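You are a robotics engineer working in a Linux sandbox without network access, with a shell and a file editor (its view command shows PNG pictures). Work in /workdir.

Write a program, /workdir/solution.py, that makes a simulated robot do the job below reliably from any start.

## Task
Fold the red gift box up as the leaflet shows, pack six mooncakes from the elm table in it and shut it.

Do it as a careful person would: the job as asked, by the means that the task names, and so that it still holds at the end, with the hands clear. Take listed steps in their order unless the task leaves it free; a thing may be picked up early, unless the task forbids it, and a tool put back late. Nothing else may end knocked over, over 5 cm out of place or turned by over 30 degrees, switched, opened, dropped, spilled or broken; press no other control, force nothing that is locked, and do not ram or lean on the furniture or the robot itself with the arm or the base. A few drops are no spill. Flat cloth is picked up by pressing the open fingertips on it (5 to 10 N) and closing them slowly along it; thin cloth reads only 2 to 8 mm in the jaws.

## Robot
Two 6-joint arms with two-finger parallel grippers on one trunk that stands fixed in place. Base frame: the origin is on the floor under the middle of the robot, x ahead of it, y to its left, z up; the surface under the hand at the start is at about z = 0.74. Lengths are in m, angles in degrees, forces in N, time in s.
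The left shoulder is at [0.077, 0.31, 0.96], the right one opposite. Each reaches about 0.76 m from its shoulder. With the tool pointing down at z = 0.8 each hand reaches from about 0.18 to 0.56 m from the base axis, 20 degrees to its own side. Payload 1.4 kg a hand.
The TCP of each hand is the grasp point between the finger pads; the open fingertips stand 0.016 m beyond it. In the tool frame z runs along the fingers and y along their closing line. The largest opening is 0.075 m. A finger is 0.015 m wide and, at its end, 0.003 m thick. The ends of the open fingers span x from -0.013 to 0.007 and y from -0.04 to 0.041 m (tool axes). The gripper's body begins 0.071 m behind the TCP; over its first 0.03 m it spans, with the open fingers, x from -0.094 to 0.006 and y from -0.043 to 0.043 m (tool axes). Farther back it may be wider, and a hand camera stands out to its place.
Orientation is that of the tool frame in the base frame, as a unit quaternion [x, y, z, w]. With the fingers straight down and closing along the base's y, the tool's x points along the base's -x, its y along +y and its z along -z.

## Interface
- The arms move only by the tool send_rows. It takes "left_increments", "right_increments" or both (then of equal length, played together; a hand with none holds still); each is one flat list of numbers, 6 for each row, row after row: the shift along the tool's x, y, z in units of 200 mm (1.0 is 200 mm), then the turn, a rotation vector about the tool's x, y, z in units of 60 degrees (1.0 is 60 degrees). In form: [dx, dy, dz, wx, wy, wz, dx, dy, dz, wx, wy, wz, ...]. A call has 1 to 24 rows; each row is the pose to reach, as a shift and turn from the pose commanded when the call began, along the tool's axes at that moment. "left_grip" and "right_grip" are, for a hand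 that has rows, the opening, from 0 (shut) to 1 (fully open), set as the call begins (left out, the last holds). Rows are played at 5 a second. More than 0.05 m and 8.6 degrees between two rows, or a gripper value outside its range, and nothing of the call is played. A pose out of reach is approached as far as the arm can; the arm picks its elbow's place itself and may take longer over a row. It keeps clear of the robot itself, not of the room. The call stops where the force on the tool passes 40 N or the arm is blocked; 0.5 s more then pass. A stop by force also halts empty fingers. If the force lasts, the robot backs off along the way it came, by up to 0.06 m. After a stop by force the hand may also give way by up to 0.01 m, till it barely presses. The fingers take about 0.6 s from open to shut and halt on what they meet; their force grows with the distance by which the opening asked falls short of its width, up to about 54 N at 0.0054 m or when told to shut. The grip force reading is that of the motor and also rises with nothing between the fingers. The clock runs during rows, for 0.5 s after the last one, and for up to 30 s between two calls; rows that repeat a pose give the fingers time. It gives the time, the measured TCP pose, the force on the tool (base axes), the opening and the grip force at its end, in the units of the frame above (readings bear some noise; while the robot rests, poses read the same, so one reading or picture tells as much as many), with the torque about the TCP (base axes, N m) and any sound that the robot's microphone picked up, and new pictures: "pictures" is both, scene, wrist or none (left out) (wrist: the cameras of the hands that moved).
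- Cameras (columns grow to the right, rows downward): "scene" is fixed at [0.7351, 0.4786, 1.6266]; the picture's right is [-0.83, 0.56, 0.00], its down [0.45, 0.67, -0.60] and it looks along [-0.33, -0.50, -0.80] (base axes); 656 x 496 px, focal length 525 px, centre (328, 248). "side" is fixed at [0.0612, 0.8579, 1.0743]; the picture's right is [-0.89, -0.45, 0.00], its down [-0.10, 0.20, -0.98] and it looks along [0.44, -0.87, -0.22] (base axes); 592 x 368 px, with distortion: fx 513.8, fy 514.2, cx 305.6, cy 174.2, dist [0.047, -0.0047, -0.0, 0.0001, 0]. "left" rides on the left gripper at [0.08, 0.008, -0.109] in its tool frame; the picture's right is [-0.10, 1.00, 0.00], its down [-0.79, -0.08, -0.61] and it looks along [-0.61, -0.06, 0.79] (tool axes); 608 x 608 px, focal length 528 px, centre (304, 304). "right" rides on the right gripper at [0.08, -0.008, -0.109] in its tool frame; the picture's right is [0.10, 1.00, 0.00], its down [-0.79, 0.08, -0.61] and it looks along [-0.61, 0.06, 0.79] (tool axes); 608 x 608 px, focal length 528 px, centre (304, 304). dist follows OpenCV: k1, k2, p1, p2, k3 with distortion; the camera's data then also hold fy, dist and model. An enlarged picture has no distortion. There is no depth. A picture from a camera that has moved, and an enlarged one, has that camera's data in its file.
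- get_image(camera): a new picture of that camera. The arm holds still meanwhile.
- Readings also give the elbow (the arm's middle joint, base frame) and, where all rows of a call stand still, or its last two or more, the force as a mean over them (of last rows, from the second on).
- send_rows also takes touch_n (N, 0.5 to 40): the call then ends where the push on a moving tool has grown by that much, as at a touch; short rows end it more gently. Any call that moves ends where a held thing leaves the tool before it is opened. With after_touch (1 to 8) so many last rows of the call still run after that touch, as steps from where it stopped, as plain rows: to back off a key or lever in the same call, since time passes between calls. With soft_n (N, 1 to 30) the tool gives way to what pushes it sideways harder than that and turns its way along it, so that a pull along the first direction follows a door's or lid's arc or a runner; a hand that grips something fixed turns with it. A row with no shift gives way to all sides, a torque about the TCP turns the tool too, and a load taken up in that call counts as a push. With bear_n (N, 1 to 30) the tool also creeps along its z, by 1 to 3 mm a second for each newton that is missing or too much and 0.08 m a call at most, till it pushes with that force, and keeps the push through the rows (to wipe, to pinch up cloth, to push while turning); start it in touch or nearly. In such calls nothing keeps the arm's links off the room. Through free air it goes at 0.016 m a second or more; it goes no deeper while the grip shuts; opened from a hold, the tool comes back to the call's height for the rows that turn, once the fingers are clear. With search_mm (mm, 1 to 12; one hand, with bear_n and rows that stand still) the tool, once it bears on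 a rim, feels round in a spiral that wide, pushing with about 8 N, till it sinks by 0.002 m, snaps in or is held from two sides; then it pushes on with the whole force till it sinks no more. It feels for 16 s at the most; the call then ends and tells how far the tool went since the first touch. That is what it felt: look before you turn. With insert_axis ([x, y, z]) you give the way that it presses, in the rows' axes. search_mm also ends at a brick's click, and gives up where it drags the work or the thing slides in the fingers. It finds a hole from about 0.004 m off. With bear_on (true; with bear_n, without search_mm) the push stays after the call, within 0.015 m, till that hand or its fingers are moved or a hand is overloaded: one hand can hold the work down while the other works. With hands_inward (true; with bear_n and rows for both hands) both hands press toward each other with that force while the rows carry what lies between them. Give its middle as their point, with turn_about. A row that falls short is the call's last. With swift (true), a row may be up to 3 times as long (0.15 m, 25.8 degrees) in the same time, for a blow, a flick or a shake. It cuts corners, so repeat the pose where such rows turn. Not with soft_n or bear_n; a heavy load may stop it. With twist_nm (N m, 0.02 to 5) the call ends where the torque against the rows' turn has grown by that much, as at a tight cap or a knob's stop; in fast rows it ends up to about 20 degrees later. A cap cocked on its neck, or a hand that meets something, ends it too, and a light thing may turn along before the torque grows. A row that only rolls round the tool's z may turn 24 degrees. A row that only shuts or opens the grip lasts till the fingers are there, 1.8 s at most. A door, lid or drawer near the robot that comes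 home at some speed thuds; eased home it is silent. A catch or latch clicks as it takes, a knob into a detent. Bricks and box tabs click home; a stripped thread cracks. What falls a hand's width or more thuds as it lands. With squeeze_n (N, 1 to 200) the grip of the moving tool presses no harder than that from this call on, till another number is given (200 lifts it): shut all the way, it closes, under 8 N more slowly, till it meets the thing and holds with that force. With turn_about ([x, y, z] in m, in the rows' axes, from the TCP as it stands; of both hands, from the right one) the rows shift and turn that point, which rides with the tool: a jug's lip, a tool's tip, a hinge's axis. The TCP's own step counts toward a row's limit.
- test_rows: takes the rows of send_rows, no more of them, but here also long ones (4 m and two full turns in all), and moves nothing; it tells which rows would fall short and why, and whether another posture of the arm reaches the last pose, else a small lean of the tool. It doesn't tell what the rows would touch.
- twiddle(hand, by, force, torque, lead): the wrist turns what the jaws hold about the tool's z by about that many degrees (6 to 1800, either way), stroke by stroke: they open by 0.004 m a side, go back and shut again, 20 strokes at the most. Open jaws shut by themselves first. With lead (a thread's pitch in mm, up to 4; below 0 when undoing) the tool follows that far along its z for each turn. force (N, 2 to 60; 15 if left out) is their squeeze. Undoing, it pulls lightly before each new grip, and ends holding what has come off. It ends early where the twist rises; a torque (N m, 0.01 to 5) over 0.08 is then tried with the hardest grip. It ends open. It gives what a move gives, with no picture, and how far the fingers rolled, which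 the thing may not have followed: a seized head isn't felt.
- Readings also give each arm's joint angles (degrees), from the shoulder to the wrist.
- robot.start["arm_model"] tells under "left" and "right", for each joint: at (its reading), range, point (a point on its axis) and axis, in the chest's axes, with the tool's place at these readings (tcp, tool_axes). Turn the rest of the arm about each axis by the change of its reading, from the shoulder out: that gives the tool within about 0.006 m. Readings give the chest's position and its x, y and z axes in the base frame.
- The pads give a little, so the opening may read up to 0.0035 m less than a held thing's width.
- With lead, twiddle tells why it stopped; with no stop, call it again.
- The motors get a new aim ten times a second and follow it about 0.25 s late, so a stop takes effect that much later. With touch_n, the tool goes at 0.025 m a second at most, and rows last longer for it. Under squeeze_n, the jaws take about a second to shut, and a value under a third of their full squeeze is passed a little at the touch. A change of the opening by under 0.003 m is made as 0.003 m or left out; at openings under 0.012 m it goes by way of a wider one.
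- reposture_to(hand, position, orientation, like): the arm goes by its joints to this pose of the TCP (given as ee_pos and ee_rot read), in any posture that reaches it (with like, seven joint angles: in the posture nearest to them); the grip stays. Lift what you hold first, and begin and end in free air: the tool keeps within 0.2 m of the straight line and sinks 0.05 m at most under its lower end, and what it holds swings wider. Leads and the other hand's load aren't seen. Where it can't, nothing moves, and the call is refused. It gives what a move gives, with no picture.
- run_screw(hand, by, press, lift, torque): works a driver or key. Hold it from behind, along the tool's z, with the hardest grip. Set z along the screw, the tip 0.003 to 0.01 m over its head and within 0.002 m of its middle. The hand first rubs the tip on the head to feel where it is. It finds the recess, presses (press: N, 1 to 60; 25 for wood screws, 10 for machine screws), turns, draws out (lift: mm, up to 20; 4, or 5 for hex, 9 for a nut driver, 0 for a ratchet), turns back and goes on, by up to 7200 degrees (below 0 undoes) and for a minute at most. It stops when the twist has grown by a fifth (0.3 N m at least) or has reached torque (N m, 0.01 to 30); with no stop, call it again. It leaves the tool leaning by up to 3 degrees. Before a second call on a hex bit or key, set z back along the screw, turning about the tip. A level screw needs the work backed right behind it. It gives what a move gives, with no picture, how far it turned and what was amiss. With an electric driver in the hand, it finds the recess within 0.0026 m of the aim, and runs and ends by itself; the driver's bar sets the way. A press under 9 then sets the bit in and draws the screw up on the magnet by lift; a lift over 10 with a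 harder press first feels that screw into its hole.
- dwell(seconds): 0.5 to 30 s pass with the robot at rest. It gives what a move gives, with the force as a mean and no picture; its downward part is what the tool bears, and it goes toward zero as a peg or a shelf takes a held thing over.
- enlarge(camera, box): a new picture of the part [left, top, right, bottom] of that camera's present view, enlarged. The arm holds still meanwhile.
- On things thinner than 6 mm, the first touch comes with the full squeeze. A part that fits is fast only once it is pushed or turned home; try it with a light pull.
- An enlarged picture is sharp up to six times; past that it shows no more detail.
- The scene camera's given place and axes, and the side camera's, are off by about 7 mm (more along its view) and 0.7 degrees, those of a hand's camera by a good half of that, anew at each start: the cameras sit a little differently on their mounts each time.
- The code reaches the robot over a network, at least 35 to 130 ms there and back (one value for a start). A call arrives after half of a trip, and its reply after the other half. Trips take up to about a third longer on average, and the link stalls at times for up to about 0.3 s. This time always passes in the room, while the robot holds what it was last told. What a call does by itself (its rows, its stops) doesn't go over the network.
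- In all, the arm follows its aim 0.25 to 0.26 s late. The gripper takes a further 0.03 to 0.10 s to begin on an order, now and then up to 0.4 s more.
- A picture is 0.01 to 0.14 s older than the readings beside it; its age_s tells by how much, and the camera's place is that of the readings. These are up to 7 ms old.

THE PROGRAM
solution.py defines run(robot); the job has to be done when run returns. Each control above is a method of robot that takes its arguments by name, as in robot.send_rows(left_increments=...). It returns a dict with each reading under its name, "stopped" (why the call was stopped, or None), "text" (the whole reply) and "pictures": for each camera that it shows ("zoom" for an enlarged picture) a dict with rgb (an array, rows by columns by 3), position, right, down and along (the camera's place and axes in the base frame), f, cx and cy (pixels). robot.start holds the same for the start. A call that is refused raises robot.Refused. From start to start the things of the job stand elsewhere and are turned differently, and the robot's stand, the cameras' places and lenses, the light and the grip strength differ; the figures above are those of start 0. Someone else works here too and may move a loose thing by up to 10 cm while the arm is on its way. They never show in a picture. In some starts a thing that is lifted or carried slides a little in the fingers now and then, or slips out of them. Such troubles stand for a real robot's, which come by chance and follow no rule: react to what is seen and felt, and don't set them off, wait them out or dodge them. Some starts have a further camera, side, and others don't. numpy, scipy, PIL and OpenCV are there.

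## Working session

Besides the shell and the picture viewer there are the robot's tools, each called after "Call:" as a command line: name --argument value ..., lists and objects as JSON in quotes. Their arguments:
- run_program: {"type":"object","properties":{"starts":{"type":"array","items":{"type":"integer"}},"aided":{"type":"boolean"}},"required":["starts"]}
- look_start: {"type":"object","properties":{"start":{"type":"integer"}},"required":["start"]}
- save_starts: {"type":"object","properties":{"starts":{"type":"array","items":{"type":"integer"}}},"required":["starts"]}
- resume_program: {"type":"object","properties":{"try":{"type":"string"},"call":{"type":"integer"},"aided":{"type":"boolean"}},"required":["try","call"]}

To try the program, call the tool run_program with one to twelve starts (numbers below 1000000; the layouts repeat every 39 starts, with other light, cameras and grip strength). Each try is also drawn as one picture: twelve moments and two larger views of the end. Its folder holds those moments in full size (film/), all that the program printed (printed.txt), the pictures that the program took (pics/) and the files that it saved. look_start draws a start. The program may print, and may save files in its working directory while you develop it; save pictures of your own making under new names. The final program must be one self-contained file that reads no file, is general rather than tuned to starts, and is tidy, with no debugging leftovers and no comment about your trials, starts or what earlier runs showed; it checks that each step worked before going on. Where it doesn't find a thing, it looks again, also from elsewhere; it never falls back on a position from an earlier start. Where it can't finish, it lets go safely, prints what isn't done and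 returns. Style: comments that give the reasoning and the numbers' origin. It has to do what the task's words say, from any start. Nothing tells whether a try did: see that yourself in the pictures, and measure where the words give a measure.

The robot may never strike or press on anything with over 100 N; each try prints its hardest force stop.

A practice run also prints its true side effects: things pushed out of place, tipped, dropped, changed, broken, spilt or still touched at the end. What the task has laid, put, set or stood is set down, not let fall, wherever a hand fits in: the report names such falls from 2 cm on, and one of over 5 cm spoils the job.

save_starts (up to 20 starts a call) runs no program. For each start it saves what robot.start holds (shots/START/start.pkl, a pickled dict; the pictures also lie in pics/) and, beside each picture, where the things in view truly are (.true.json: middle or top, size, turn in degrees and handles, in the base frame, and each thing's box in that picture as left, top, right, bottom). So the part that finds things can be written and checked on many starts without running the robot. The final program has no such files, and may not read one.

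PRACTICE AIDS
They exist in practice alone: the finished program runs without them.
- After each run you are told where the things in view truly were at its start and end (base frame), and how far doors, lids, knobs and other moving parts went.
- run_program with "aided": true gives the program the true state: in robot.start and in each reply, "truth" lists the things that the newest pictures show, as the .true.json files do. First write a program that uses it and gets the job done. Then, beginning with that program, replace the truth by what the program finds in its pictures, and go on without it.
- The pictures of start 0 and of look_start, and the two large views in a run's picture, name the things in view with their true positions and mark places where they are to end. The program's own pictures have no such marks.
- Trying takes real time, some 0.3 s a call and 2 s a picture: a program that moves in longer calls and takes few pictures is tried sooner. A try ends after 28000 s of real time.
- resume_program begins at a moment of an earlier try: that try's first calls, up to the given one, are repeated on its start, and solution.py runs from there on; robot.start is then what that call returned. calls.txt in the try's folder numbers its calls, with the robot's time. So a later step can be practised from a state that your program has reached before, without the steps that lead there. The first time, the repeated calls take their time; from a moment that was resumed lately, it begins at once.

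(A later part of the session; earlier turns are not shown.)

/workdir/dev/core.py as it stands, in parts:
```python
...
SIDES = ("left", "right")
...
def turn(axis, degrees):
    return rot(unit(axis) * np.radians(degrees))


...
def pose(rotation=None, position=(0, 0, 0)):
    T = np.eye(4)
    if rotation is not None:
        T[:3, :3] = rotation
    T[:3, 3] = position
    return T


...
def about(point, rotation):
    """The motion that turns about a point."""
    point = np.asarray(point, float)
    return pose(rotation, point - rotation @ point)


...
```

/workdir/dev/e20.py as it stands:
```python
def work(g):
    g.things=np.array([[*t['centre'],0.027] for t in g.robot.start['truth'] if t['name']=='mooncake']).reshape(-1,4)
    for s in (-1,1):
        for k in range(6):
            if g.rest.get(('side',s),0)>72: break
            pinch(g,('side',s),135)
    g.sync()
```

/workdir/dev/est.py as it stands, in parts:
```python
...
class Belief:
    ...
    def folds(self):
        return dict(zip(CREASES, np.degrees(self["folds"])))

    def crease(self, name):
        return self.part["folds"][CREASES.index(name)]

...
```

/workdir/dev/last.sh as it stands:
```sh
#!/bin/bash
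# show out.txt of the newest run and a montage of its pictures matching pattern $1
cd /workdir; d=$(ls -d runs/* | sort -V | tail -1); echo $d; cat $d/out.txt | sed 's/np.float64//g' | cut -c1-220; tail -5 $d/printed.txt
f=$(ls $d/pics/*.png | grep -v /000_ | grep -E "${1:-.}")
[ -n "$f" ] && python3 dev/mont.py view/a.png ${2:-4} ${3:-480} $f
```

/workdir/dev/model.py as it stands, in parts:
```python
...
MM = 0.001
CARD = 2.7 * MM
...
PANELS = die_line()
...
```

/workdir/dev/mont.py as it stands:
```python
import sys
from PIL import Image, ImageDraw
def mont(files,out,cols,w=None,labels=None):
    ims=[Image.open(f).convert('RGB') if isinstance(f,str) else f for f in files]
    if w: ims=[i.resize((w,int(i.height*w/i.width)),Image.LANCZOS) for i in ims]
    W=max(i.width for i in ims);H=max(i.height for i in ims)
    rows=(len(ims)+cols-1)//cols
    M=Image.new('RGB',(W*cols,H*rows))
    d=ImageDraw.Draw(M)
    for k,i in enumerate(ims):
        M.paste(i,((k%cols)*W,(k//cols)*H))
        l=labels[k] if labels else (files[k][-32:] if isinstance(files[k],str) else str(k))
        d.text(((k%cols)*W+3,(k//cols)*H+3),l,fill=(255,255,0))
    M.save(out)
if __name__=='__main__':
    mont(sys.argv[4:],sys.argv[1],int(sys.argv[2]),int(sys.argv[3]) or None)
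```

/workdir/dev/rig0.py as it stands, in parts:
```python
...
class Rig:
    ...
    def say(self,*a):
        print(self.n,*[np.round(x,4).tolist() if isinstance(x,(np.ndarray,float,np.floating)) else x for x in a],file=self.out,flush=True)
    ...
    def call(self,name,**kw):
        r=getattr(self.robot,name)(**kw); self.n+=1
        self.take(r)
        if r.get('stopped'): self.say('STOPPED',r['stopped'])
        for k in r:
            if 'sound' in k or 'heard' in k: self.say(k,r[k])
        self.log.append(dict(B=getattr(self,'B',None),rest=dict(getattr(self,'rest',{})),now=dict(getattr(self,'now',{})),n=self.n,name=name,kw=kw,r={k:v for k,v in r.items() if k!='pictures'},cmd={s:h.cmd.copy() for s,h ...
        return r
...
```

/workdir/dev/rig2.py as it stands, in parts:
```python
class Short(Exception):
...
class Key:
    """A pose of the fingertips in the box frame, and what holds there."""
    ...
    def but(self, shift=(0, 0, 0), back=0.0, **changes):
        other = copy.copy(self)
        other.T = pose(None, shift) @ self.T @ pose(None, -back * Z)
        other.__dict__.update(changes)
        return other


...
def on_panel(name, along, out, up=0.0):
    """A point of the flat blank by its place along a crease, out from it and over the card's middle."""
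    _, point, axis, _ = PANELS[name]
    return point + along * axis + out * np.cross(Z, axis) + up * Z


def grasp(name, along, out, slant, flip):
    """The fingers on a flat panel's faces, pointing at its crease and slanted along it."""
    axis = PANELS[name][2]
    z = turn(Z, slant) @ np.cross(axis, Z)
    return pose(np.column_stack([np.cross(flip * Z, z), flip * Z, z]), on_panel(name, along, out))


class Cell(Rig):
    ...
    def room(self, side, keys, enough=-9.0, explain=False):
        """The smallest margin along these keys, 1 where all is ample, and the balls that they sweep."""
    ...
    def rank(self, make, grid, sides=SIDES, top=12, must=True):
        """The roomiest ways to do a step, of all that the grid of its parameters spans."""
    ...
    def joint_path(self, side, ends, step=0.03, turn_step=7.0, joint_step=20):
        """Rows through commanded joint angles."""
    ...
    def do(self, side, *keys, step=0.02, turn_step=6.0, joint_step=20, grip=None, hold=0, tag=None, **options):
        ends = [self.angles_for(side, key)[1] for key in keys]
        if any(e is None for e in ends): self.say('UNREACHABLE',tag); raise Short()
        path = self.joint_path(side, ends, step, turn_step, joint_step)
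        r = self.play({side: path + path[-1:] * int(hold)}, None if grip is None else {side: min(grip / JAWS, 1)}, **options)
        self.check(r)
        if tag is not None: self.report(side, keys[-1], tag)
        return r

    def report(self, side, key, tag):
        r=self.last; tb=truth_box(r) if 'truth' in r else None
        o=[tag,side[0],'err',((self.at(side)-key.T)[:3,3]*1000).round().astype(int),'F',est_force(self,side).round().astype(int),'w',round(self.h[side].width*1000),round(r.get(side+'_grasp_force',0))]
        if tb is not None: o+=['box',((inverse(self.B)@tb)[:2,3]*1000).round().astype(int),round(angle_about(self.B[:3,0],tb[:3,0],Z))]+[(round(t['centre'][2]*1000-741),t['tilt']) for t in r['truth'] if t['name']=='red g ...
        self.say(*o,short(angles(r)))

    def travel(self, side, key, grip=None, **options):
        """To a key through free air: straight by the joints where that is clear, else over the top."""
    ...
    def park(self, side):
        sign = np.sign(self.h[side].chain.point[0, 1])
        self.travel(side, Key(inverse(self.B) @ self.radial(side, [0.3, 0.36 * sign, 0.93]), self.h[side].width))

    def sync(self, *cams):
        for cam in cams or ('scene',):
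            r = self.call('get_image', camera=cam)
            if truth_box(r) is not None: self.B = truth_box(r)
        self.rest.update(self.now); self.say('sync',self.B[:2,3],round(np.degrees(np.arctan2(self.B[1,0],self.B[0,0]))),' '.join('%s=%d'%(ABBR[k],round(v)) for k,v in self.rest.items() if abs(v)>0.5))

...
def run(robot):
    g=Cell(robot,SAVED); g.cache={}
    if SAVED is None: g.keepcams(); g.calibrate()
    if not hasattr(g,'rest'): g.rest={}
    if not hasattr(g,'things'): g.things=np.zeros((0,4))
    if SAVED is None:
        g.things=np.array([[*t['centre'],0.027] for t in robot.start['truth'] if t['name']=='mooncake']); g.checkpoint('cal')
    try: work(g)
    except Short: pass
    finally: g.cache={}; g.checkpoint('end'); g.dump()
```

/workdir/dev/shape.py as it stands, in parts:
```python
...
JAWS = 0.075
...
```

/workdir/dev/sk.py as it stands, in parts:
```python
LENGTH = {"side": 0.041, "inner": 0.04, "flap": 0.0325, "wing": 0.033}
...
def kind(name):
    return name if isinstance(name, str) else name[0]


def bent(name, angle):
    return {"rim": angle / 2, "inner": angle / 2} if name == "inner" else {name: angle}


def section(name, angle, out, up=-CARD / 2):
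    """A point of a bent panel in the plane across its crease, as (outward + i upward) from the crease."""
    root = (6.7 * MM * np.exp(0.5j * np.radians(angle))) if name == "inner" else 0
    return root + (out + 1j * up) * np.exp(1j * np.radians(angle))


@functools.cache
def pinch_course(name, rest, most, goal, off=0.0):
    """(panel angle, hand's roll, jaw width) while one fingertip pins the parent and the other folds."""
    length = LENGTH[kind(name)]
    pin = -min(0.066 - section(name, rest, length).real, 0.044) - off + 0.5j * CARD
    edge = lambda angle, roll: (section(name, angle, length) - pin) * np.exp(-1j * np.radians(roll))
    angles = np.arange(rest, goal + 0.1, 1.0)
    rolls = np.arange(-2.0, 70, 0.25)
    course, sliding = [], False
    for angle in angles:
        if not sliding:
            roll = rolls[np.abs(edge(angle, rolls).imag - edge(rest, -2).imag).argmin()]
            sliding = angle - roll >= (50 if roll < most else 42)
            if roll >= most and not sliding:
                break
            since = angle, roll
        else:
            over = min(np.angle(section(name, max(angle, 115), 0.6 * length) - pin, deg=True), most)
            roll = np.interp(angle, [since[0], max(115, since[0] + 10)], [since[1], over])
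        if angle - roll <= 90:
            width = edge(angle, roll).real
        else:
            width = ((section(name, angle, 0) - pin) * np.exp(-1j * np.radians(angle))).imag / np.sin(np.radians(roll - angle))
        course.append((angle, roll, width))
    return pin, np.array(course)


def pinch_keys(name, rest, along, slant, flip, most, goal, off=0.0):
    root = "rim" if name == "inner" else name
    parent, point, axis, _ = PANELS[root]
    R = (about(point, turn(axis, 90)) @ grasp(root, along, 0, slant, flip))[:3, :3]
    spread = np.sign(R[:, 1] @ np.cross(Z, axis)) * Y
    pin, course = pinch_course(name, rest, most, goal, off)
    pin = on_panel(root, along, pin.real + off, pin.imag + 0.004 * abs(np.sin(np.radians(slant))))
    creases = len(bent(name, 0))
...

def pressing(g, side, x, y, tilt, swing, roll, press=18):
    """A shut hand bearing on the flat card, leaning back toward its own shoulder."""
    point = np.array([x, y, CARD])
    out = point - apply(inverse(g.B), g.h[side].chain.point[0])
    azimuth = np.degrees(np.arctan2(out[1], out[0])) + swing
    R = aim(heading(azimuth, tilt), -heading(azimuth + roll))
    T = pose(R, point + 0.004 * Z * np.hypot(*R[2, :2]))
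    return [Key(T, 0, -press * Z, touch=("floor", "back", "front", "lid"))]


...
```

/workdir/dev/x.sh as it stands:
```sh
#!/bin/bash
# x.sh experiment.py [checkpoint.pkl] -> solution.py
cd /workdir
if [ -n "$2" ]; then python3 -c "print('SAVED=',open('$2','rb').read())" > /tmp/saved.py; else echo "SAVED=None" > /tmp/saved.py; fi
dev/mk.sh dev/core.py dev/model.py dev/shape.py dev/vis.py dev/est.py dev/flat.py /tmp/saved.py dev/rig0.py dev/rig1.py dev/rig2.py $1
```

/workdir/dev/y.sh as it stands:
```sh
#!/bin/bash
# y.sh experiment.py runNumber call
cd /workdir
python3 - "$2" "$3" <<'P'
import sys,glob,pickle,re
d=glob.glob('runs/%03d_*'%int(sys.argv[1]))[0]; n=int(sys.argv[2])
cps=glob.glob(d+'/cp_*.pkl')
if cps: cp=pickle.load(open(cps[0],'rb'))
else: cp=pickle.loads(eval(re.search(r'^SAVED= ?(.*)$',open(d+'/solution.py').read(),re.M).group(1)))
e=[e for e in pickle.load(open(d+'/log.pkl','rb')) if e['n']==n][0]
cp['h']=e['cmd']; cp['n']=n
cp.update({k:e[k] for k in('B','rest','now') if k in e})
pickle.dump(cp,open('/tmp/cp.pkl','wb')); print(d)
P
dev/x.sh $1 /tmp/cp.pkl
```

```bash
cd /workdir && dev/last.sh zzz
```

```text
runs/042_start32
10 pinch ('side', -1) left [-0.055, 8.0, -1.0, 30.0] 0.9779 ((0.89), ('joints', 1))
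15 shut l err [2, 1, -4] F [0, 0, -23] w 62 16 box [0, 1] 0 (1, 0) 
15 off -0.0034 [(0, 72), (0, 63), (11, 62), (22, 62)]
16 fold l err [1, 1, -4] F [-3, 0, -23] w 61 12 box [0, 1] 0 (0, 0) ls=12
17 fold l err [4, 0, -5] F [-3, 0, -23] w 60 13 box [0, 1] 0 (0, 0) ls=22
18 held l err [3, 0, -4] F [-3, 0, -23] w 60 12 box [0, 1] 0 (0, 0) ls=22
21 sync [0.422, 0.037] -179 ls=8
21 pinch ('side', -1) left [-0.055, 12.0, -1.0, 28.0] 1.1197 ((1.2), ('joints', 1))
26 shut l err [1, 1, -5] F [0, 0, -23] w 63 11 box [-1, 0] 0 (0, 0) ls=8
26 off -0.0015 [(8, 73), (8, 64), (22, 63), (36, 61), (50, 59)]
27 fold l err [1, 2, -4] F [-3, 0, -22] w 58 11 box [-1, 0] 0 (0, 0) ls=22
28 fold l err [-1, 2, -4] F [-2, 0, -19] w 49 8 box [1, 0] 0 (0, 0) ls=29
29 fold l err [-3, 2, -5] F [0, -1, -11] w 38 0 box [3, 1] 1 (1, 0) ls=11
32 sync [0.417, 0.036] -178 ls=11
32 pinch ('side', -1) left [-0.055, 12.0, -1.0, 28.0] 1.1399 ((1.4), ('joints', 1))
37 shut l err [4, 2, -6] F [0, 0, -22] w 63 14 box [-1, -1] 0 (0, 0) ls=11
37 off -0.0018 [(11, 73), (11, 64), (24, 63), (37, 61), (50, 58)]
38 fold l err [-2, 3, -3] F [-3, 0, -22] w 53 10 box [-1, -1] 0 (0, 0) ls=25
39 fold l err [-4, 1, -4] F [-2, 0, -18] w 48 7 box [-1, -1] 0 (0, 0) ls=35
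40 fold l err [-5, 1, -4] F [1, 0, -11] w 38 0 box [5, 1] 1 (1, 0) ls=14
43 sync [0.411, 0.035] -177 ls=14
43 pinch ('side', -1) left [-0.055, 0.0, -1.0, 28.0] 0.7721 ((0.7), ('joints', 1))
44 checkpoint end call 44
    ~~~~~~~~^^^^^^^^^^^^^^^^^^^^^^^^^^^^^^^^^^^^^^^^^^^^^^^^^^^^^^^^^^^^^^^^^
  File "solution.py", line 950, in travel
    if best[0] < 0: self.say('TIGHT TRAVEL',side,best[0],best[2:])
       ~~~~^^^
TypeError: 'NoneType' object is not subscriptable
```

```bash
cd /workdir && python3 - <<'E'
p='/workdir/dev/sk.py'; s=open(p).read()
a=s.index("def section"); b=s.index("def pressing")
new='''def section(name, angle, out, up=-CARD / 2):
    """A point of a bent panel in the plane across its crease, as (outward + i upward) from the crease."""
    root = (6.7 * MM * np.exp(0.5j * np.radians(angle))) if name == "inner" else 0
    return root + (out + 1j * up) * np.exp(1j * np.radians(angle))


class Pinch:
    """One fingertip pins the parent panel near the crease while the other finger folds the panel."""

    def __init__(self, name, rest, along, slant, flip):
        self.name, self.rest, self.along = name, rest, along
        self.root = "rim" if name == "inner" else name
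        self.parent, point, self.axis, _ = PANELS[self.root]
        self.R = (about(point, turn(self.axis, 90)) @ grasp(self.root, along, 0, slant, flip))[:3, :3]
        self.spread = np.sign(self.R[:, 1] @ np.cross(Z, self.axis)) * Y
        self.raised = 0.004 * abs(np.sin(np.radians(slant)))
        self.inside = min(0.066 - self.edge(rest).real, 0.044)
        self.off = 0.0
        self.high = self.seen(self.edge(rest), -2).imag

    def edge(self, angle):
        return section(self.name, angle, LENGTH[kind(self.name)])

    def seen(self, point, roll):
        """A point from the pinning fingertip, as (along the jaws + i up the fingers)."""
        return (point + self.inside - 0.5j * CARD) * np.exp(-1j * np.radians(roll))

    def key(self, angle, roll, press, width=None, share=0.0):
        if width is None and angle - roll <= 90:
            width = self.seen(self.edge(angle), roll).real
        elif width is None:
            width = self.seen(section(self.name, angle, 0), angle).imag / np.sin(np.radians(roll - angle))
        pin = on_panel(self.root, self.along, self.off - self.inside, CARD / 2 + self.raised)
        T = pose(turn(self.axis, roll) @ self.R, pin) @ pose(None, self.spread * width / 2)
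        return Key(T, width, -press * Z, self.spread * width * (share - 0.5), bent(self.name, angle), (self.parent, self.root, self.name))

    def astride(self, press):
        return self.key(self.rest, -2, press, min(self.key(self.rest, -2, 0).width + 0.009, JAWS), 0.5)

    def carried(self, roll):
        """The panel's angle while its edge stays where it first met the pad."""
        angles = np.arange(roll - 5, roll + 90, 0.5)
        return angles[np.abs(self.seen(self.edge(angles), roll).imag - self.high).argmin()]

    def lifting(self, roll):
        return self.key(self.carried(roll), roll, np.interp(roll, [14, 36], [24, 14]))

    def felt(self, roll, width):
        """Take in the jaws' width: the pinning fingertip may have crept toward the crease."""
        touch = (width + 1j * self.high) * np.exp(1j * np.radians(roll)) + 0.5j * CARD
        angles = np.arange(0, 90, 0.5)
        angle = angles[np.abs(self.edge(angles).imag - touch.imag).argmin()]
        self.inside = touch.real - self.edge(angle).real
        return angle

    def over(self, goal, most):
        """Carry the edge until it is steep enough to slide up the pad, then close on the panel's face."""
        rolls = np.arange(-2, most + 0.1, 2)
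        roll = next((r for r in rolls if self.carried(r) - r >= 48), rolls[-1])
        first = self.carried(roll)
        keys = [self.key(self.carried(r), r, 15) for r in np.arange(roll, 0, -10)[::-1]]
        for angle in np.linspace(first, goal, 2 + int((goal - first) / 18))[1:]:
            behind = self.seen(section(self.name, max(angle, 115), 0.6 * LENGTH[kind(self.name)]), 0)
            share = np.clip((angle - first) / max(115 - first, 10), 0, 1)
            keys.append(self.key(angle, roll + share * (min(np.angle(behind, deg=True), most) - roll), 11))
        return keys


def land(g, side, key, tag=None):
    free = key.but(force=0 * Z)
    g.do(side, free.but((0, 0, 0.005)), free.but((0, 0, -0.010)), step=0.012)
    g.do(side, key, joint_step=2.5, tag=tag)


def pinch(g, name, goal, alongs=(-55, -25, 0, 25, 55), sides=SIDES, wait=10):
    total = lambda folds: sum(folds.get(n, 0) for n in bent(name, 0))
    rest = round(total(g.rest))
    lifting = rest < 23
    if rest < 4: goal, mosts, slants = 22 * len(bent(name, 0)), [13 * len(bent(name, 0))], (0, 8, 16, 24)
    elif lifting: goal, mosts, slants = 55, (36, 30, 24), (0, 12, 24, 32)
    else: mosts, slants = (32, 24, 18), (0, 12, 24, 32)

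    def make(most, *how):
        p = Pinch(name, rest, *how)
        keys = [p.lifting(most), p.lifting(most / 2)] if lifting else p.over(goal, most)[::-3]
        first = p.astride(24 if lifting else 15)
        return keys + [first, first.but((0, 0, 0.055), force=0 * Z)]

    for most, slant in itertools.product(mosts, slants):
        found = g.rank(make, [[most], np.array(alongs) * MM, {slant, -slant}, [1, -1]], sides, must=False)
        if found and found[0][0] > 0.4: break
    else: g.say('no pinch', name); raise Short()
    score, side, values, keys, _ = found[0]
    p = Pinch(name, rest, *values[1:]); g.say('pinch', name, side, np.round(values,3), score, g.room(side, keys, explain=True))
    g.park(SIDES[side == 'left'])
    g.travel(side, keys[-1], pictures='wrist')
    land(g, side, keys[-2])
    key = p.key(rest, -2, 24 if lifting else 15, share=0.55)
    squeeze = (18 if rest < 4 else 14) if lifting else 6
    if rest < 38:
        g.do(side, key, grip=key.width - 0.016, squeeze_n=squeeze, hold=5)
        p.off = g.h[side].width + 0.001 - key.width; p.inside += p.off; g.say('off', p.off)
    if lifting:
        roll, angle = -2, rest
        while roll < most and angle < goal - 1 and p.inside > -0.006:
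            roll = next((r for r in np.arange(roll + 1, min(roll + 7, most)) if p.carried(r) >= goal), min(roll + 7, most))
            key = p.lifting(roll)
            r = g.do(side, key, grip=0.02, squeeze_n=squeeze, joint_step=2.5)
            angle = p.felt(roll, g.h[side].width + 0.001); g.report(side, key, 'roll %d felt %d inside %d' % (roll, angle, p.inside * 1000))
            if r['stopped']: break
        good, back = p.inside > -0.006 and not r['stopped'], []
    else:
        keys = p.over(goal, most)
        for key in keys:
            r = g.do(side, key, grip=key.width - (0.0015 if total(key.folds) > 55 else 0.005), squeeze_n=11, joint_step=2.5, hold=1)
            if r['stopped']: break
        good, back = not r['stopped'], [k for k in keys[-2::-1] if total(k.folds) > 0.55 * goal][1::2]
    if good:
        g.call('dwell', seconds=wait); g.report(side, key, 'held')
        for key in back:
            g.do(side, key.but(force=0.7 * key.force), grip=key.width, joint_step=4)
    g.do(side, key.but((0, 0, 0.003), force=0 * Z), grip=g.h[side].width + 0.004, squeeze_n=200, turn_step=8, step=0.03)
    g.do(side, key.but((0, 0, 0.003), force=0 * Z, back=0.05), grip=min(key.width + 0.02, JAWS)); g.sync(side)


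'''
open(p,'w').write(s[:a]+new+s[b:])
p='/workdir/dev/rig2.py'; s=open(p).read()
s=s.replace("""            if any(e is None for e in ends):
                continue
            path = self.joint_path(side, ends, 0.02, 12)""","""            stops, ends = [k for k, e in zip(stops, ends) if e is not None], [e for e in ends if e is not None]
            path = self.joint_path(side, ends, 0.02, 12)""")
s=s.replace("    try: work(g)\n","    import time; t0=time.time()\n    try: work(g)\n").replace("finally: g.cache={};","finally: g.say('real',round(time.time()-t0),'cpu',round(time.process_time())); g.cache={};")
open(p,'w').write(s)
E
dev/y.sh "dev/sk.py dev/e20.py" 42 21
```

```text
runs/042_start32
```

Call:
resume_program --try "042_start32" --call 21 --aided true

```text
start 32: the program crashed; ended at 59 s after 0 calls; force stops 0; side effects: none; picture: runs/043_start32/film.png
truly, at the start (base frame, m): red gift box middle [0.422, 0.037, 0.741], turned -179.0 degrees; mooncake middle [0.487, -0.297, 0.753], turned -10.0 degrees; red gift box inside top [0.422, 0.035, 0.743], turned -179.0 degrees; mooncake middle [0.638, -0.2, 0.753], turned 44.0 degrees; mooncake middle [0.501, 0.286, 0.753], turned -73.0 degrees; mooncake middle [0.642, 0.145, 0.753], turned 20.0 degrees; mooncake middle [0.407, -0.313, 0.753], turned -39.0 degrees; mooncake middle [0.353, 0.274, 0.753], turned -104.0 degrees; red gift box right lid wing middle [0.317, -0.152, 0.741], turned to 0.0 degrees (shut 90.0, open 0.0); red gift box right back ear middle [0.306, -0.059, 0.741], turned to 0.0 degrees (shut 90.0, open 0.0); red gift box lid middle [0.425, -0.147, 0.741], turned to 0.0 degrees (shut 90.0, open 0.0); red gift box back wall middle [0.423, -0.058,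 0.741], turned to -0.0 degrees (shut 90.0, open 0.0); red gift box right side middle [0.305, 0.035, 0.741], turned to 0.0 degrees (shut 90.0, open 0.0); red gift box lid flap middle [0.426, -0.233, 0.741], turned to 0.0 degrees (shut 90.0, open 0.0); green lead middle [0.393, 0.445, 0.742]; wide green plug middle [0.372, 0.559, 0.744], turned -107.0 degrees
truly, at the end (base frame, m): red gift box middle [0.422, 0.037, 0.742], turned -179.0 degrees; mooncake middle [0.487, -0.297, 0.753], turned -10.0 degrees; red gift box inside top [0.422, 0.035, 0.743], turned -179.0 degrees; mooncake middle [0.638, -0.2, 0.753], turned 44.0 degrees; mooncake middle [0.501, 0.286, 0.753], turned -73.0 degrees; mooncake middle [0.642, 0.145, 0.753], turned 20.0 degrees; mooncake middle [0.407, -0.313, 0.753], turned -39.0 degrees; mooncake middle [0.353, 0.274, 0.753], turned -104.0 degrees; red gift box left front ear middle [0.537, 0.135, 0.744], turned to 0.0 degrees (shut 90.0, open 0.0); red gift box left side middle [0.539, 0.039, 0.744], turned to 8.1 degrees (shut 90.0, open 0.0); red gift box front wall middle [0.421, 0.132, 0.742], turned to 0.0 degrees (shut 90.0, open 0.0); red gift box wall top middle [0.42, 0.156, 0.742], turned to -0.0 degrees (shut 90.0, open 0.0); red gift box inner wall middle [0.42, 0.179, 0.742], turned to -0.0 degrees (shut 90.0, open 0.0); red gift box left back ear middle [0.54, -0.055, 0.744], turned to 0.0 degrees (shut 90.0, open 0.0); red gift box back wall middle [0.424, -0.058, 0.742], turned to -0.0 degrees (shut 90.0, open 0.0); red gift box right front ear middle [0.304, 0.132, 0.742], turned to 0.0 degrees (shut 90.0, open 0.0)
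truly, parts that move: red gift box right lid wing turns from 90 (shut) to 0 (open) degrees: 0 at the start, 0 to 0 on the way, 0 at the end; red gift box right back ear turns from 90 (shut) to 0 (open) degrees: 0 at the start, 0 to 0 on the way, 0 at the end; red gift box lid turns from 90 (shut) to 0 (open) degrees: 0 at the start, 0 to 0 on the way, 0 at the end; red gift box back wall turns from 90 (shut) to 0 (open) degrees: -0 at the start, -0 to -0 on the way, -0 at the end; red gift box right side turns from 90 (shut) to 0 (open) degrees: 0 at the start, 0 to 0 on the way, 0 at the end; red gift box lid flap turns from 90 (shut) to 0 (open) degrees: 0 at the start, 0 to 0 on the way, 0 at the end; red gift box right front ear turns from 90 (shut) to 0 (open) degrees: 0 at the start, 0 to 0 on the way, 0 at the end; red gift box left front ear turns from 90 (shut) to 0 (open) degrees: 0 at the start, 0 to 0 on the way, 0 at the end
Traceback (most recent call last):
  File "solution.py", line 973, in run
    g=Cell(robot,SAVED); g.cache={}
  File "solution.py", line 594, in __init__
    saved=pickle.loads(saved); self.__dict__.update({k:v for k,v in saved.items() if k!='h'})
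_pickle.UnpicklingError: could not find MARK
```

```bash
cd /workdir && dev/last.sh zzz
```

```text
runs/043_start32
  File "solution.py", line 973, in run
    g=Cell(robot,SAVED); g.cache={}
  File "solution.py", line 594, in __init__
    saved=pickle.loads(saved); self.__dict__.update({k:v for k,v in saved.items() if k!='h'})
_pickle.UnpicklingError: could not find MARK
cat: runs/043_start32/out.txt: No such file or directory
```

```bash
cd /workdir && sed -i 's#dev/x.sh $1 /tmp#dev/x.sh "$1" /tmp#' dev/y.sh && dev/y.sh "dev/sk.py dev/e20.py" 42 21
```

```text
runs/042_start32
```

Call:
resume_program --try "042_start32" --call 21 --aided true

```text
start 32: the program ran to its end; ended at 359 s after 147 calls; force stops 0; side effects: none; picture: runs/044_start32/film.png
truly, at the start (base frame, m): red gift box middle [0.422, 0.037, 0.741], turned -179.0 degrees; mooncake middle [0.487, -0.297, 0.753], turned -10.0 degrees; red gift box inside top [0.422, 0.035, 0.743], turned -179.0 degrees; mooncake middle [0.638, -0.2, 0.753], turned 44.0 degrees; mooncake middle [0.501, 0.286, 0.753], turned -73.0 degrees; mooncake middle [0.642, 0.145, 0.753], turned 20.0 degrees; mooncake middle [0.407, -0.313, 0.753], turned -39.0 degrees; mooncake middle [0.353, 0.274, 0.753], turned -104.0 degrees; red gift box right lid wing middle [0.317, -0.152, 0.741], turned to 0.0 degrees (shut 90.0, open 0.0); red gift box right back ear middle [0.306, -0.059, 0.741], turned to 0.0 degrees (shut 90.0, open 0.0); red gift box lid middle [0.425, -0.147, 0.741], turned to 0.0 degrees (shut 90.0, open 0.0); red gift box back wall middle [0.423, -0.058, 0.741], turned to -0.0 degrees (shut 90.0, open 0.0); red gift box right side middle [0.305, 0.035, 0.741],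 turned to 0.0 degrees (shut 90.0, open 0.0); red gift box lid flap middle [0.426, -0.233, 0.741], turned to 0.0 degrees (shut 90.0, open 0.0); green lead middle [0.393, 0.445, 0.742]; wide green plug middle [0.372, 0.559, 0.744], turned -107.0 degrees
truly, at the end (base frame, m): red gift box middle [0.385, 0.028, 0.742], turned -174.0 degrees; mooncake middle [0.487, -0.297, 0.753], turned -10.0 degrees; red gift box inside top [0.386, 0.026, 0.743], turned -174.0 degrees; mooncake middle [0.638, -0.2, 0.753], turned 44.0 degrees; mooncake middle [0.501, 0.286, 0.753], turned -73.0 degrees; mooncake middle [0.642, 0.145, 0.753], turned 20.0 degrees; mooncake middle [0.407, -0.313, 0.753], turned -39.0 degrees; mooncake middle [0.353, 0.274, 0.753], turned -104.0 degrees; red gift box right front ear middle [0.274, 0.113, 0.761], turned to 0.1 degrees (shut 90.0, open 0.0); red gift box right side middle [0.283, 0.017, 0.761], turned to 72.7 degrees (shut 90.0, open 0.0); red gift box front wall middle [0.376, 0.122, 0.742], turned to 0.1 degrees (shut 90.0, open 0.0); red gift box wall top middle [0.373, 0.146, 0.742], turned to -0.0 degrees (shut 90.0, open 0.0); red gift box inner wall middle [0.371, 0.169, 0.742], turned to -0.0 degrees (shut 90.0, open 0.0); red gift box right back ear middle [0.293, -0.076, 0.761], turned to 0.1 degrees (shut 90.0, open 0.0); red gift box back wall middle [0.395, -0.067, 0.742], turned to -0.0 degrees (shut 90.0, open 0.0); red gift box left front ear middle [0.489, 0.135, 0.752], turned to -0.0 degrees (shut 90.0, open 0.0)
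truly, parts that move: red gift box right lid wing turns from 90 (shut) to 0 (open) degrees: 0 at the start, 0 to 0 on the way, 0 at the end; red gift box right back ear turns from 90 (shut) to 0 (open) degrees: 0 at the start, 0 to 0.1 on the way, 0.1 at the end; red gift box lid turns from 90 (shut) to 0 (open) degrees: 0 at the start, 0 to 0 on the way, -0 at the end; red gift box back wall turns from 90 (shut) to 0 (open) degrees: -0 at the start, -0 to -0 on the way, -0 at the end; red gift box right side turns from 90 (shut) to 0 (open) degrees: 0 at the start, -0.1 to 123.2 on the way, 72.7 at the end; red gift box lid flap turns from 90 (shut) to 0 (open) degrees: 0 at the start, 0 to 0 on the way, 0 at the end; red gift box left front ear turns from 90 (shut) to 0 (open) degrees: 0 at the start, 0 to 0 on the way, -0 at the end; red gift box left side turns from 90 (shut) to 0 (open) degrees: 8.1 at the start, 8.1 to 58.6 on the way, 30.1 at the end
```

```bash
cd /workdir && dev/last.sh zzz
```

```text
runs/044_start32
21 pinch ('side', -1) left [13.0, -0.055, 8.0, 1.0] 0.6232 ((0.57), ('joints', 0))
27 off -0.006
28 roll 5 felt 10 inside 14 l err [-1, 0, -5] F [-2, 0, -22] w 54 9 box [-1, 1] 0 (0, 0) ls=20
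29 STOPPED stopped in row 5 (left hand): the arm was blocked (hand on something outside); the commanded pose is now the measured one
29 roll 12 felt 14 inside -3 l err [-9, 3, 1] F [0, 0, 0] w 36 0 box [0, 1] 0 (1, 0) ls=10
32 sync [0.419, 0.037] -178 ls=10
32 pinch ('side', -1) left [36.0, -0.055, 12.0, -1.0] 1.1089 ((1.09), ('joints', 3))
38 off 0.0046
39 roll 5 felt 22 inside 30 l err [8, -7, -6] F [-4, 1, -23] w 69 12 box [-1, 0] 0 (0, 0) ls=20
40 roll 12 felt 34 inside 30 l err [10, -7, -6] F [-4, 0, -23] w 67 11 box [-1, 0] 0 (0, 0) ls=32
41 roll 19 felt 41 inside 18 l err [7, -7, -6] F [-3, 1, -21] w 54 4 box [1, 0] 0 (1, 0) ls=39
42 roll 26 felt 38 inside -1 l err [7, -8, -6] F [-2, 1, -18] w 38 2 box [8, 2] 1 (1, 0) ls=32
43 roll 33 felt 44 inside -1 l err [18, -8, -3] F [-8, 1, -22] w 37 15 box [8, 1] 1 (1, 0) ls=36
44 roll 36 felt 46 inside -2 l err [18, -8, -2] F [-9, 2, -22] w 36 11 box [8, 1] 0 (1, 0) ls=38
45 held l err [17, -7, -2] F [-9, 2, -21] w 36 11 box [8, 1] 0 (1, 0) ls=39
48 sync [0.415, 0.037] -179 ls=13
48 pinch ('side', -1) left [36.0, -0.055, 12.0, -1.0] 1.1166 ((1.17), ('joints', 3))
53 off 0.0036
54 roll 5 felt 25 inside 28 l err [8, -5, -6] F [-3, 0, -23] w 66 11 box [-1, 0] 0 (0, 0) ls=25
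55 roll 12 felt 36 inside 24 l err [8, -6, -6] F [-3, 0, -23] w 61 10 box [-1, 0] 0 (0, 0) ls=36
56 roll 19 felt 42 inside 14 l err [7, -4, -6] F [-3, 1, -21] w 50 6 box [0, 0] 0 (0, 0) ls=42
57 roll 26 felt 40 inside -2 l err [6, -5, -6] F [-2, 1, -18] w 36 11 box [4, 1] 1 (1, 0) ls=39
58 roll 33 felt 47 inside -2 l err [14, -5, -2] F [-7, 1, -21] w 36 11 box [4, 1] 1 (1, 0) ls=44
59 roll 36 felt 49 inside -2 l err [15, -5, -2] F [-8, 1, -20] w 36 11 box [4, 1] 1 (1, 0) ls=47
60 held l err [14, -5, -2] F [-8, 1, -20] w 36 11 box [4, 0] 0 (1, 0) ls=47
63 sync [0.412, 0.037] -179 ls=22
63 pinch ('side', -1) left [36.0, -0.055, 12.0, -1.0] 1.1311 ((1.31), ('joints', 3))
68 off 0.0049
69 roll 5 felt 34 inside 30 l err [8, -4, -6] F [-3, 0, -23] w 66 9 box [-1, 0] 0 (0, 0) ls=34
70 roll 12 felt 46 inside 26 l err [8, -5, -6] F [-3, 0, -23] w 59 9 box [-1, 0] 0 (0, 0) ls=46
71 roll 18 felt 49 inside 12 l err [6, -5, -6] F [-2, 0, -21] w 46 6 box [0, 0] 0 (1, 0) ls=52
72 roll 22 felt 47 inside 0 l err [9, -5, -6] F [-3, 1, -20] w 36 15 box [4, 1] 1 (1, 0) ls=47
73 roll 29 felt 53 inside 0 l err [17, -5, -4] F [-6, 1, -21] w 36 14 box [4, 1] 1 (1, 0) ls=52
74 roll 31 felt 55 inside 0 l err [16, -4, -3] F [-6, 1, -21] w 35 14 box [4, 1] 1 (1, 0) ls=54
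75 held l err [16, -4, -3] F [-6, 1, -21] w 35 13 box [4, 0] 1 (1, 0) ls=54
78 sync [0.409, 0.037] -179 ls=26
78 pinch ('side', -1) left [32.0, -0.055, 12.0, -1.0] 1.1422 ((1.42), ('joints', 4))
83 off 0.0052
90 held l err [-8, -2, 4] F [1, 1, -11] w 36 7 box [18, 2] 2 (1, 0) ls=44
94 sync [0.386, 0.033] -175 ls=29
94 pinch ('side', -1) left [32.0, -0.055, 0.0, -1.0] 1.123 ((1.23), ('joints', 3))
99 off 0.0028
106 held l err [-10, 1, 6] F [1, 1, -11] w 35 8 box [17, 4] 2 (1, 0) ls=52
110 sync [0.363, 0.026] -172 ls=30
110 pinch ('side', 1) left [13.0, -0.055, 0.0, 1.0] 1.1167 ((1.17), ('trunk', 2))
115 off -0.0027
116 roll 5 felt 11 inside 22 l err [6, -5, 0] F [3, 1, -25] w 62 15 box [0, 0] 0 (0, 0) rs=10
117 roll 12 felt 21 inside 22 l err [6, -5, 0] F [3, 1, -24] w 61 16 box [0, 0] 0 (0, 0) rs=22
118 held l err [6, -5, 0] F [3, 1, -24] w 61 15 box [0, 0] 0 (0, 0) rs=22
121 sync [0.364, 0.027] -172 ls=30 rs=8
121 pinch ('side', 1) left [36.0, 0.0, 0.0, 1.0] 0.775 ((0.7), ('trunk', 2))
126 off -0.0034
127 roll 5 felt 19 inside 21 l err [7, -7, 1] F [3, 1, -25] w 61 10 box [0, 0] 0 (0, 0) rs=20
128 roll 12 felt 29 inside 21 l err [6, -7, 0] F [3, 1, -24] w 59 11 box [0, 0] 0 (0, 0) rs=32
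129 roll 19 felt 40 inside 21 l err [5, -7, 0] F [2, 1, -22] w 57 9 box [0, 0] 0 (0, 0) rs=43
130 roll 26 felt 43 inside 9 l err [9, -7, 0] F [1, 1, -18] w 47 5 box [-2, 0] 0 (0, 0) rs=48
131 roll 33 felt 41 inside -3 l err [5, -7, 0] F [1, 1, -15] w 36 11 box [-7, 1] 0 (0, 0) rs=44
132 roll 36 felt 44 inside -3 l err [-2, -6, 2] F [2, 2, -15] w 36 11 box [-7, 1] 0 (0, 0) rs=45
133 held l err [-2, -6, 2] F [2, 1, -15] w 36 10 box [-7, 1] 0 (0, 0) rs=45
136 sync [0.371, 0.026] -172 ls=30 rs=21
136 pinch ('side', 1) left [36.0, 0.025, 0.0, 1.0] 1.0434 ((0.95), ('joints', 0))
141 off -0.0035
142 roll 5 felt 32 inside 22 l err [8, -6, 0] F [3, 1, -25] w 59 10 box [1, 0] 0 (0, 0) ls=30 rs=36
143 roll 12 felt 42 inside 18 l err [8, -5, 1] F [2, 1, -24] w 53 9 box [1, 0] 0 (0, 0) ls=30 rs=48
144 roll 19 felt 49 inside 11 l err [8, -6, 0] F [2, 1, -21] w 46 6 box [0, 0] 0 (0, 0) ls=30 rs=56
145 roll 24 felt 46 inside -2 l err [8, -5, -1] F [1, 1, -18] w 34 6 box [-3, 0] 0 (0, 0) rs=55
146 roll 31 felt 52 inside -3 l err [-1, -5, 1] F [2, 1, -17] w 34 17 box [-3, 0] 0 (0, 0) rs=60
147 roll 34 felt 54 inside -4 l err [-2, -5, 1] F [2, 1, -15] w 34 16 box [-3, 0] 0 (0, 0) rs=63
148 held l err [-2, -5, 1] F [2, 1, -15] w 34 15 box [-3, 0] 0 (0, 0) rs=63
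151 sync [0.375, 0.027] -172 ls=30 rs=33
151 pinch ('side', 1) left [32.0, 0.055, 0.0, 1.0] 1.1417 ((1.42), ('trunk', 3))
156 off -0.0098
163 held l err [16, -6, 1] F [-2, 1, -10] w 14 0 box [1, 1] 0 (0, 0) rs=123
167 sync [0.385, 0.028] -174 ls=30 rs=73
168 sync [0.385, 0.028] -174 ls=30 rs=73
168 real 849 cpu 9
168 checkpoint end call 168
```

```bash
cd /workdir
cat > solution.py <<'E'
import time
def run(robot):
    o=open('out.txt','w')
    def T(name,f,n=1):
        t=time.time()
        for _ in range(n): r=f()
        print(name,round((time.time()-t)/n,2),r.get('time'),round(time.time()%10000),file=o,flush=True)
    T('dwell10',lambda:robot.dwell(seconds=10))
    T('dwell.5',lambda:robot.dwell(seconds=0.5),4)
    T('row1',lambda:robot.send_rows(left_increments=[0,0,0,0,0,0]),4)
    T('row20',lambda:robot.send_rows(left_increments=[v for k in range(20) for v in (0,0,-0.01*(k+1),0,0,0)]))
    T('scene',lambda:robot.get_image(camera='scene'),2)
    T('left',lambda:robot.get_image(camera='left'),2)
    T('enl',lambda:robot.enlarge(camera='scene',box=[200,200,400,350]),2)
    T('row1 after',lambda:robot.send_rows(left_increments=[0,0,0,0,0,0]),4)
E
for r in 038 039 041 042 044; do stat -c '%y %n' runs/${r}_start32/{solution.py,film.png} 2>/dev/null; done; nproc; ps aux --sort=-%cpu | head -5 | cut -c1-200
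```

```text
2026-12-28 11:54:45.855678319 +0000 runs/038_start32/solution.py
1970-01-01 00:00:00.000000000 +0000 runs/038_start32/film.png
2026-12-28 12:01:27.168762551 +0000 runs/039_start32/solution.py
1970-01-01 00:00:00.000000000 +0000 runs/039_start32/film.png
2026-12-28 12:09:06.511386540 +0000 runs/041_start32/solution.py
1970-01-01 00:00:00.000000000 +0000 runs/041_start32/film.png
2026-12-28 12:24:22.534491328 +0000 runs/042_start32/solution.py
1970-01-01 00:00:00.000000000 +0000 runs/042_start32/film.png
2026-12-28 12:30:30.827278319 +0000 runs/044_start32/solution.py
1970-01-01 00:00:00.000000000 +0000 runs/044_start32/film.png
2
USER       PID %CPU %MEM    VSZ   RSS TTY      STAT START   TIME COMMAND
root         1  0.5  0.3  67384 13168 ?        S<Ll 09:29   1:03 /process_api --firecracker-init --addr 0.0.0.0:2024 --max-ws-buffer-size 32768 --block-local-connections --log-vsock-port 5002 --contro
root      5133  0.2  0.0      0     0 ?        I    12:44   0:00 [kdamond.0]
root      2356  0.0  0.0      0     0 ?        I    10:17   0:01 [kworker/1:1-events]
```

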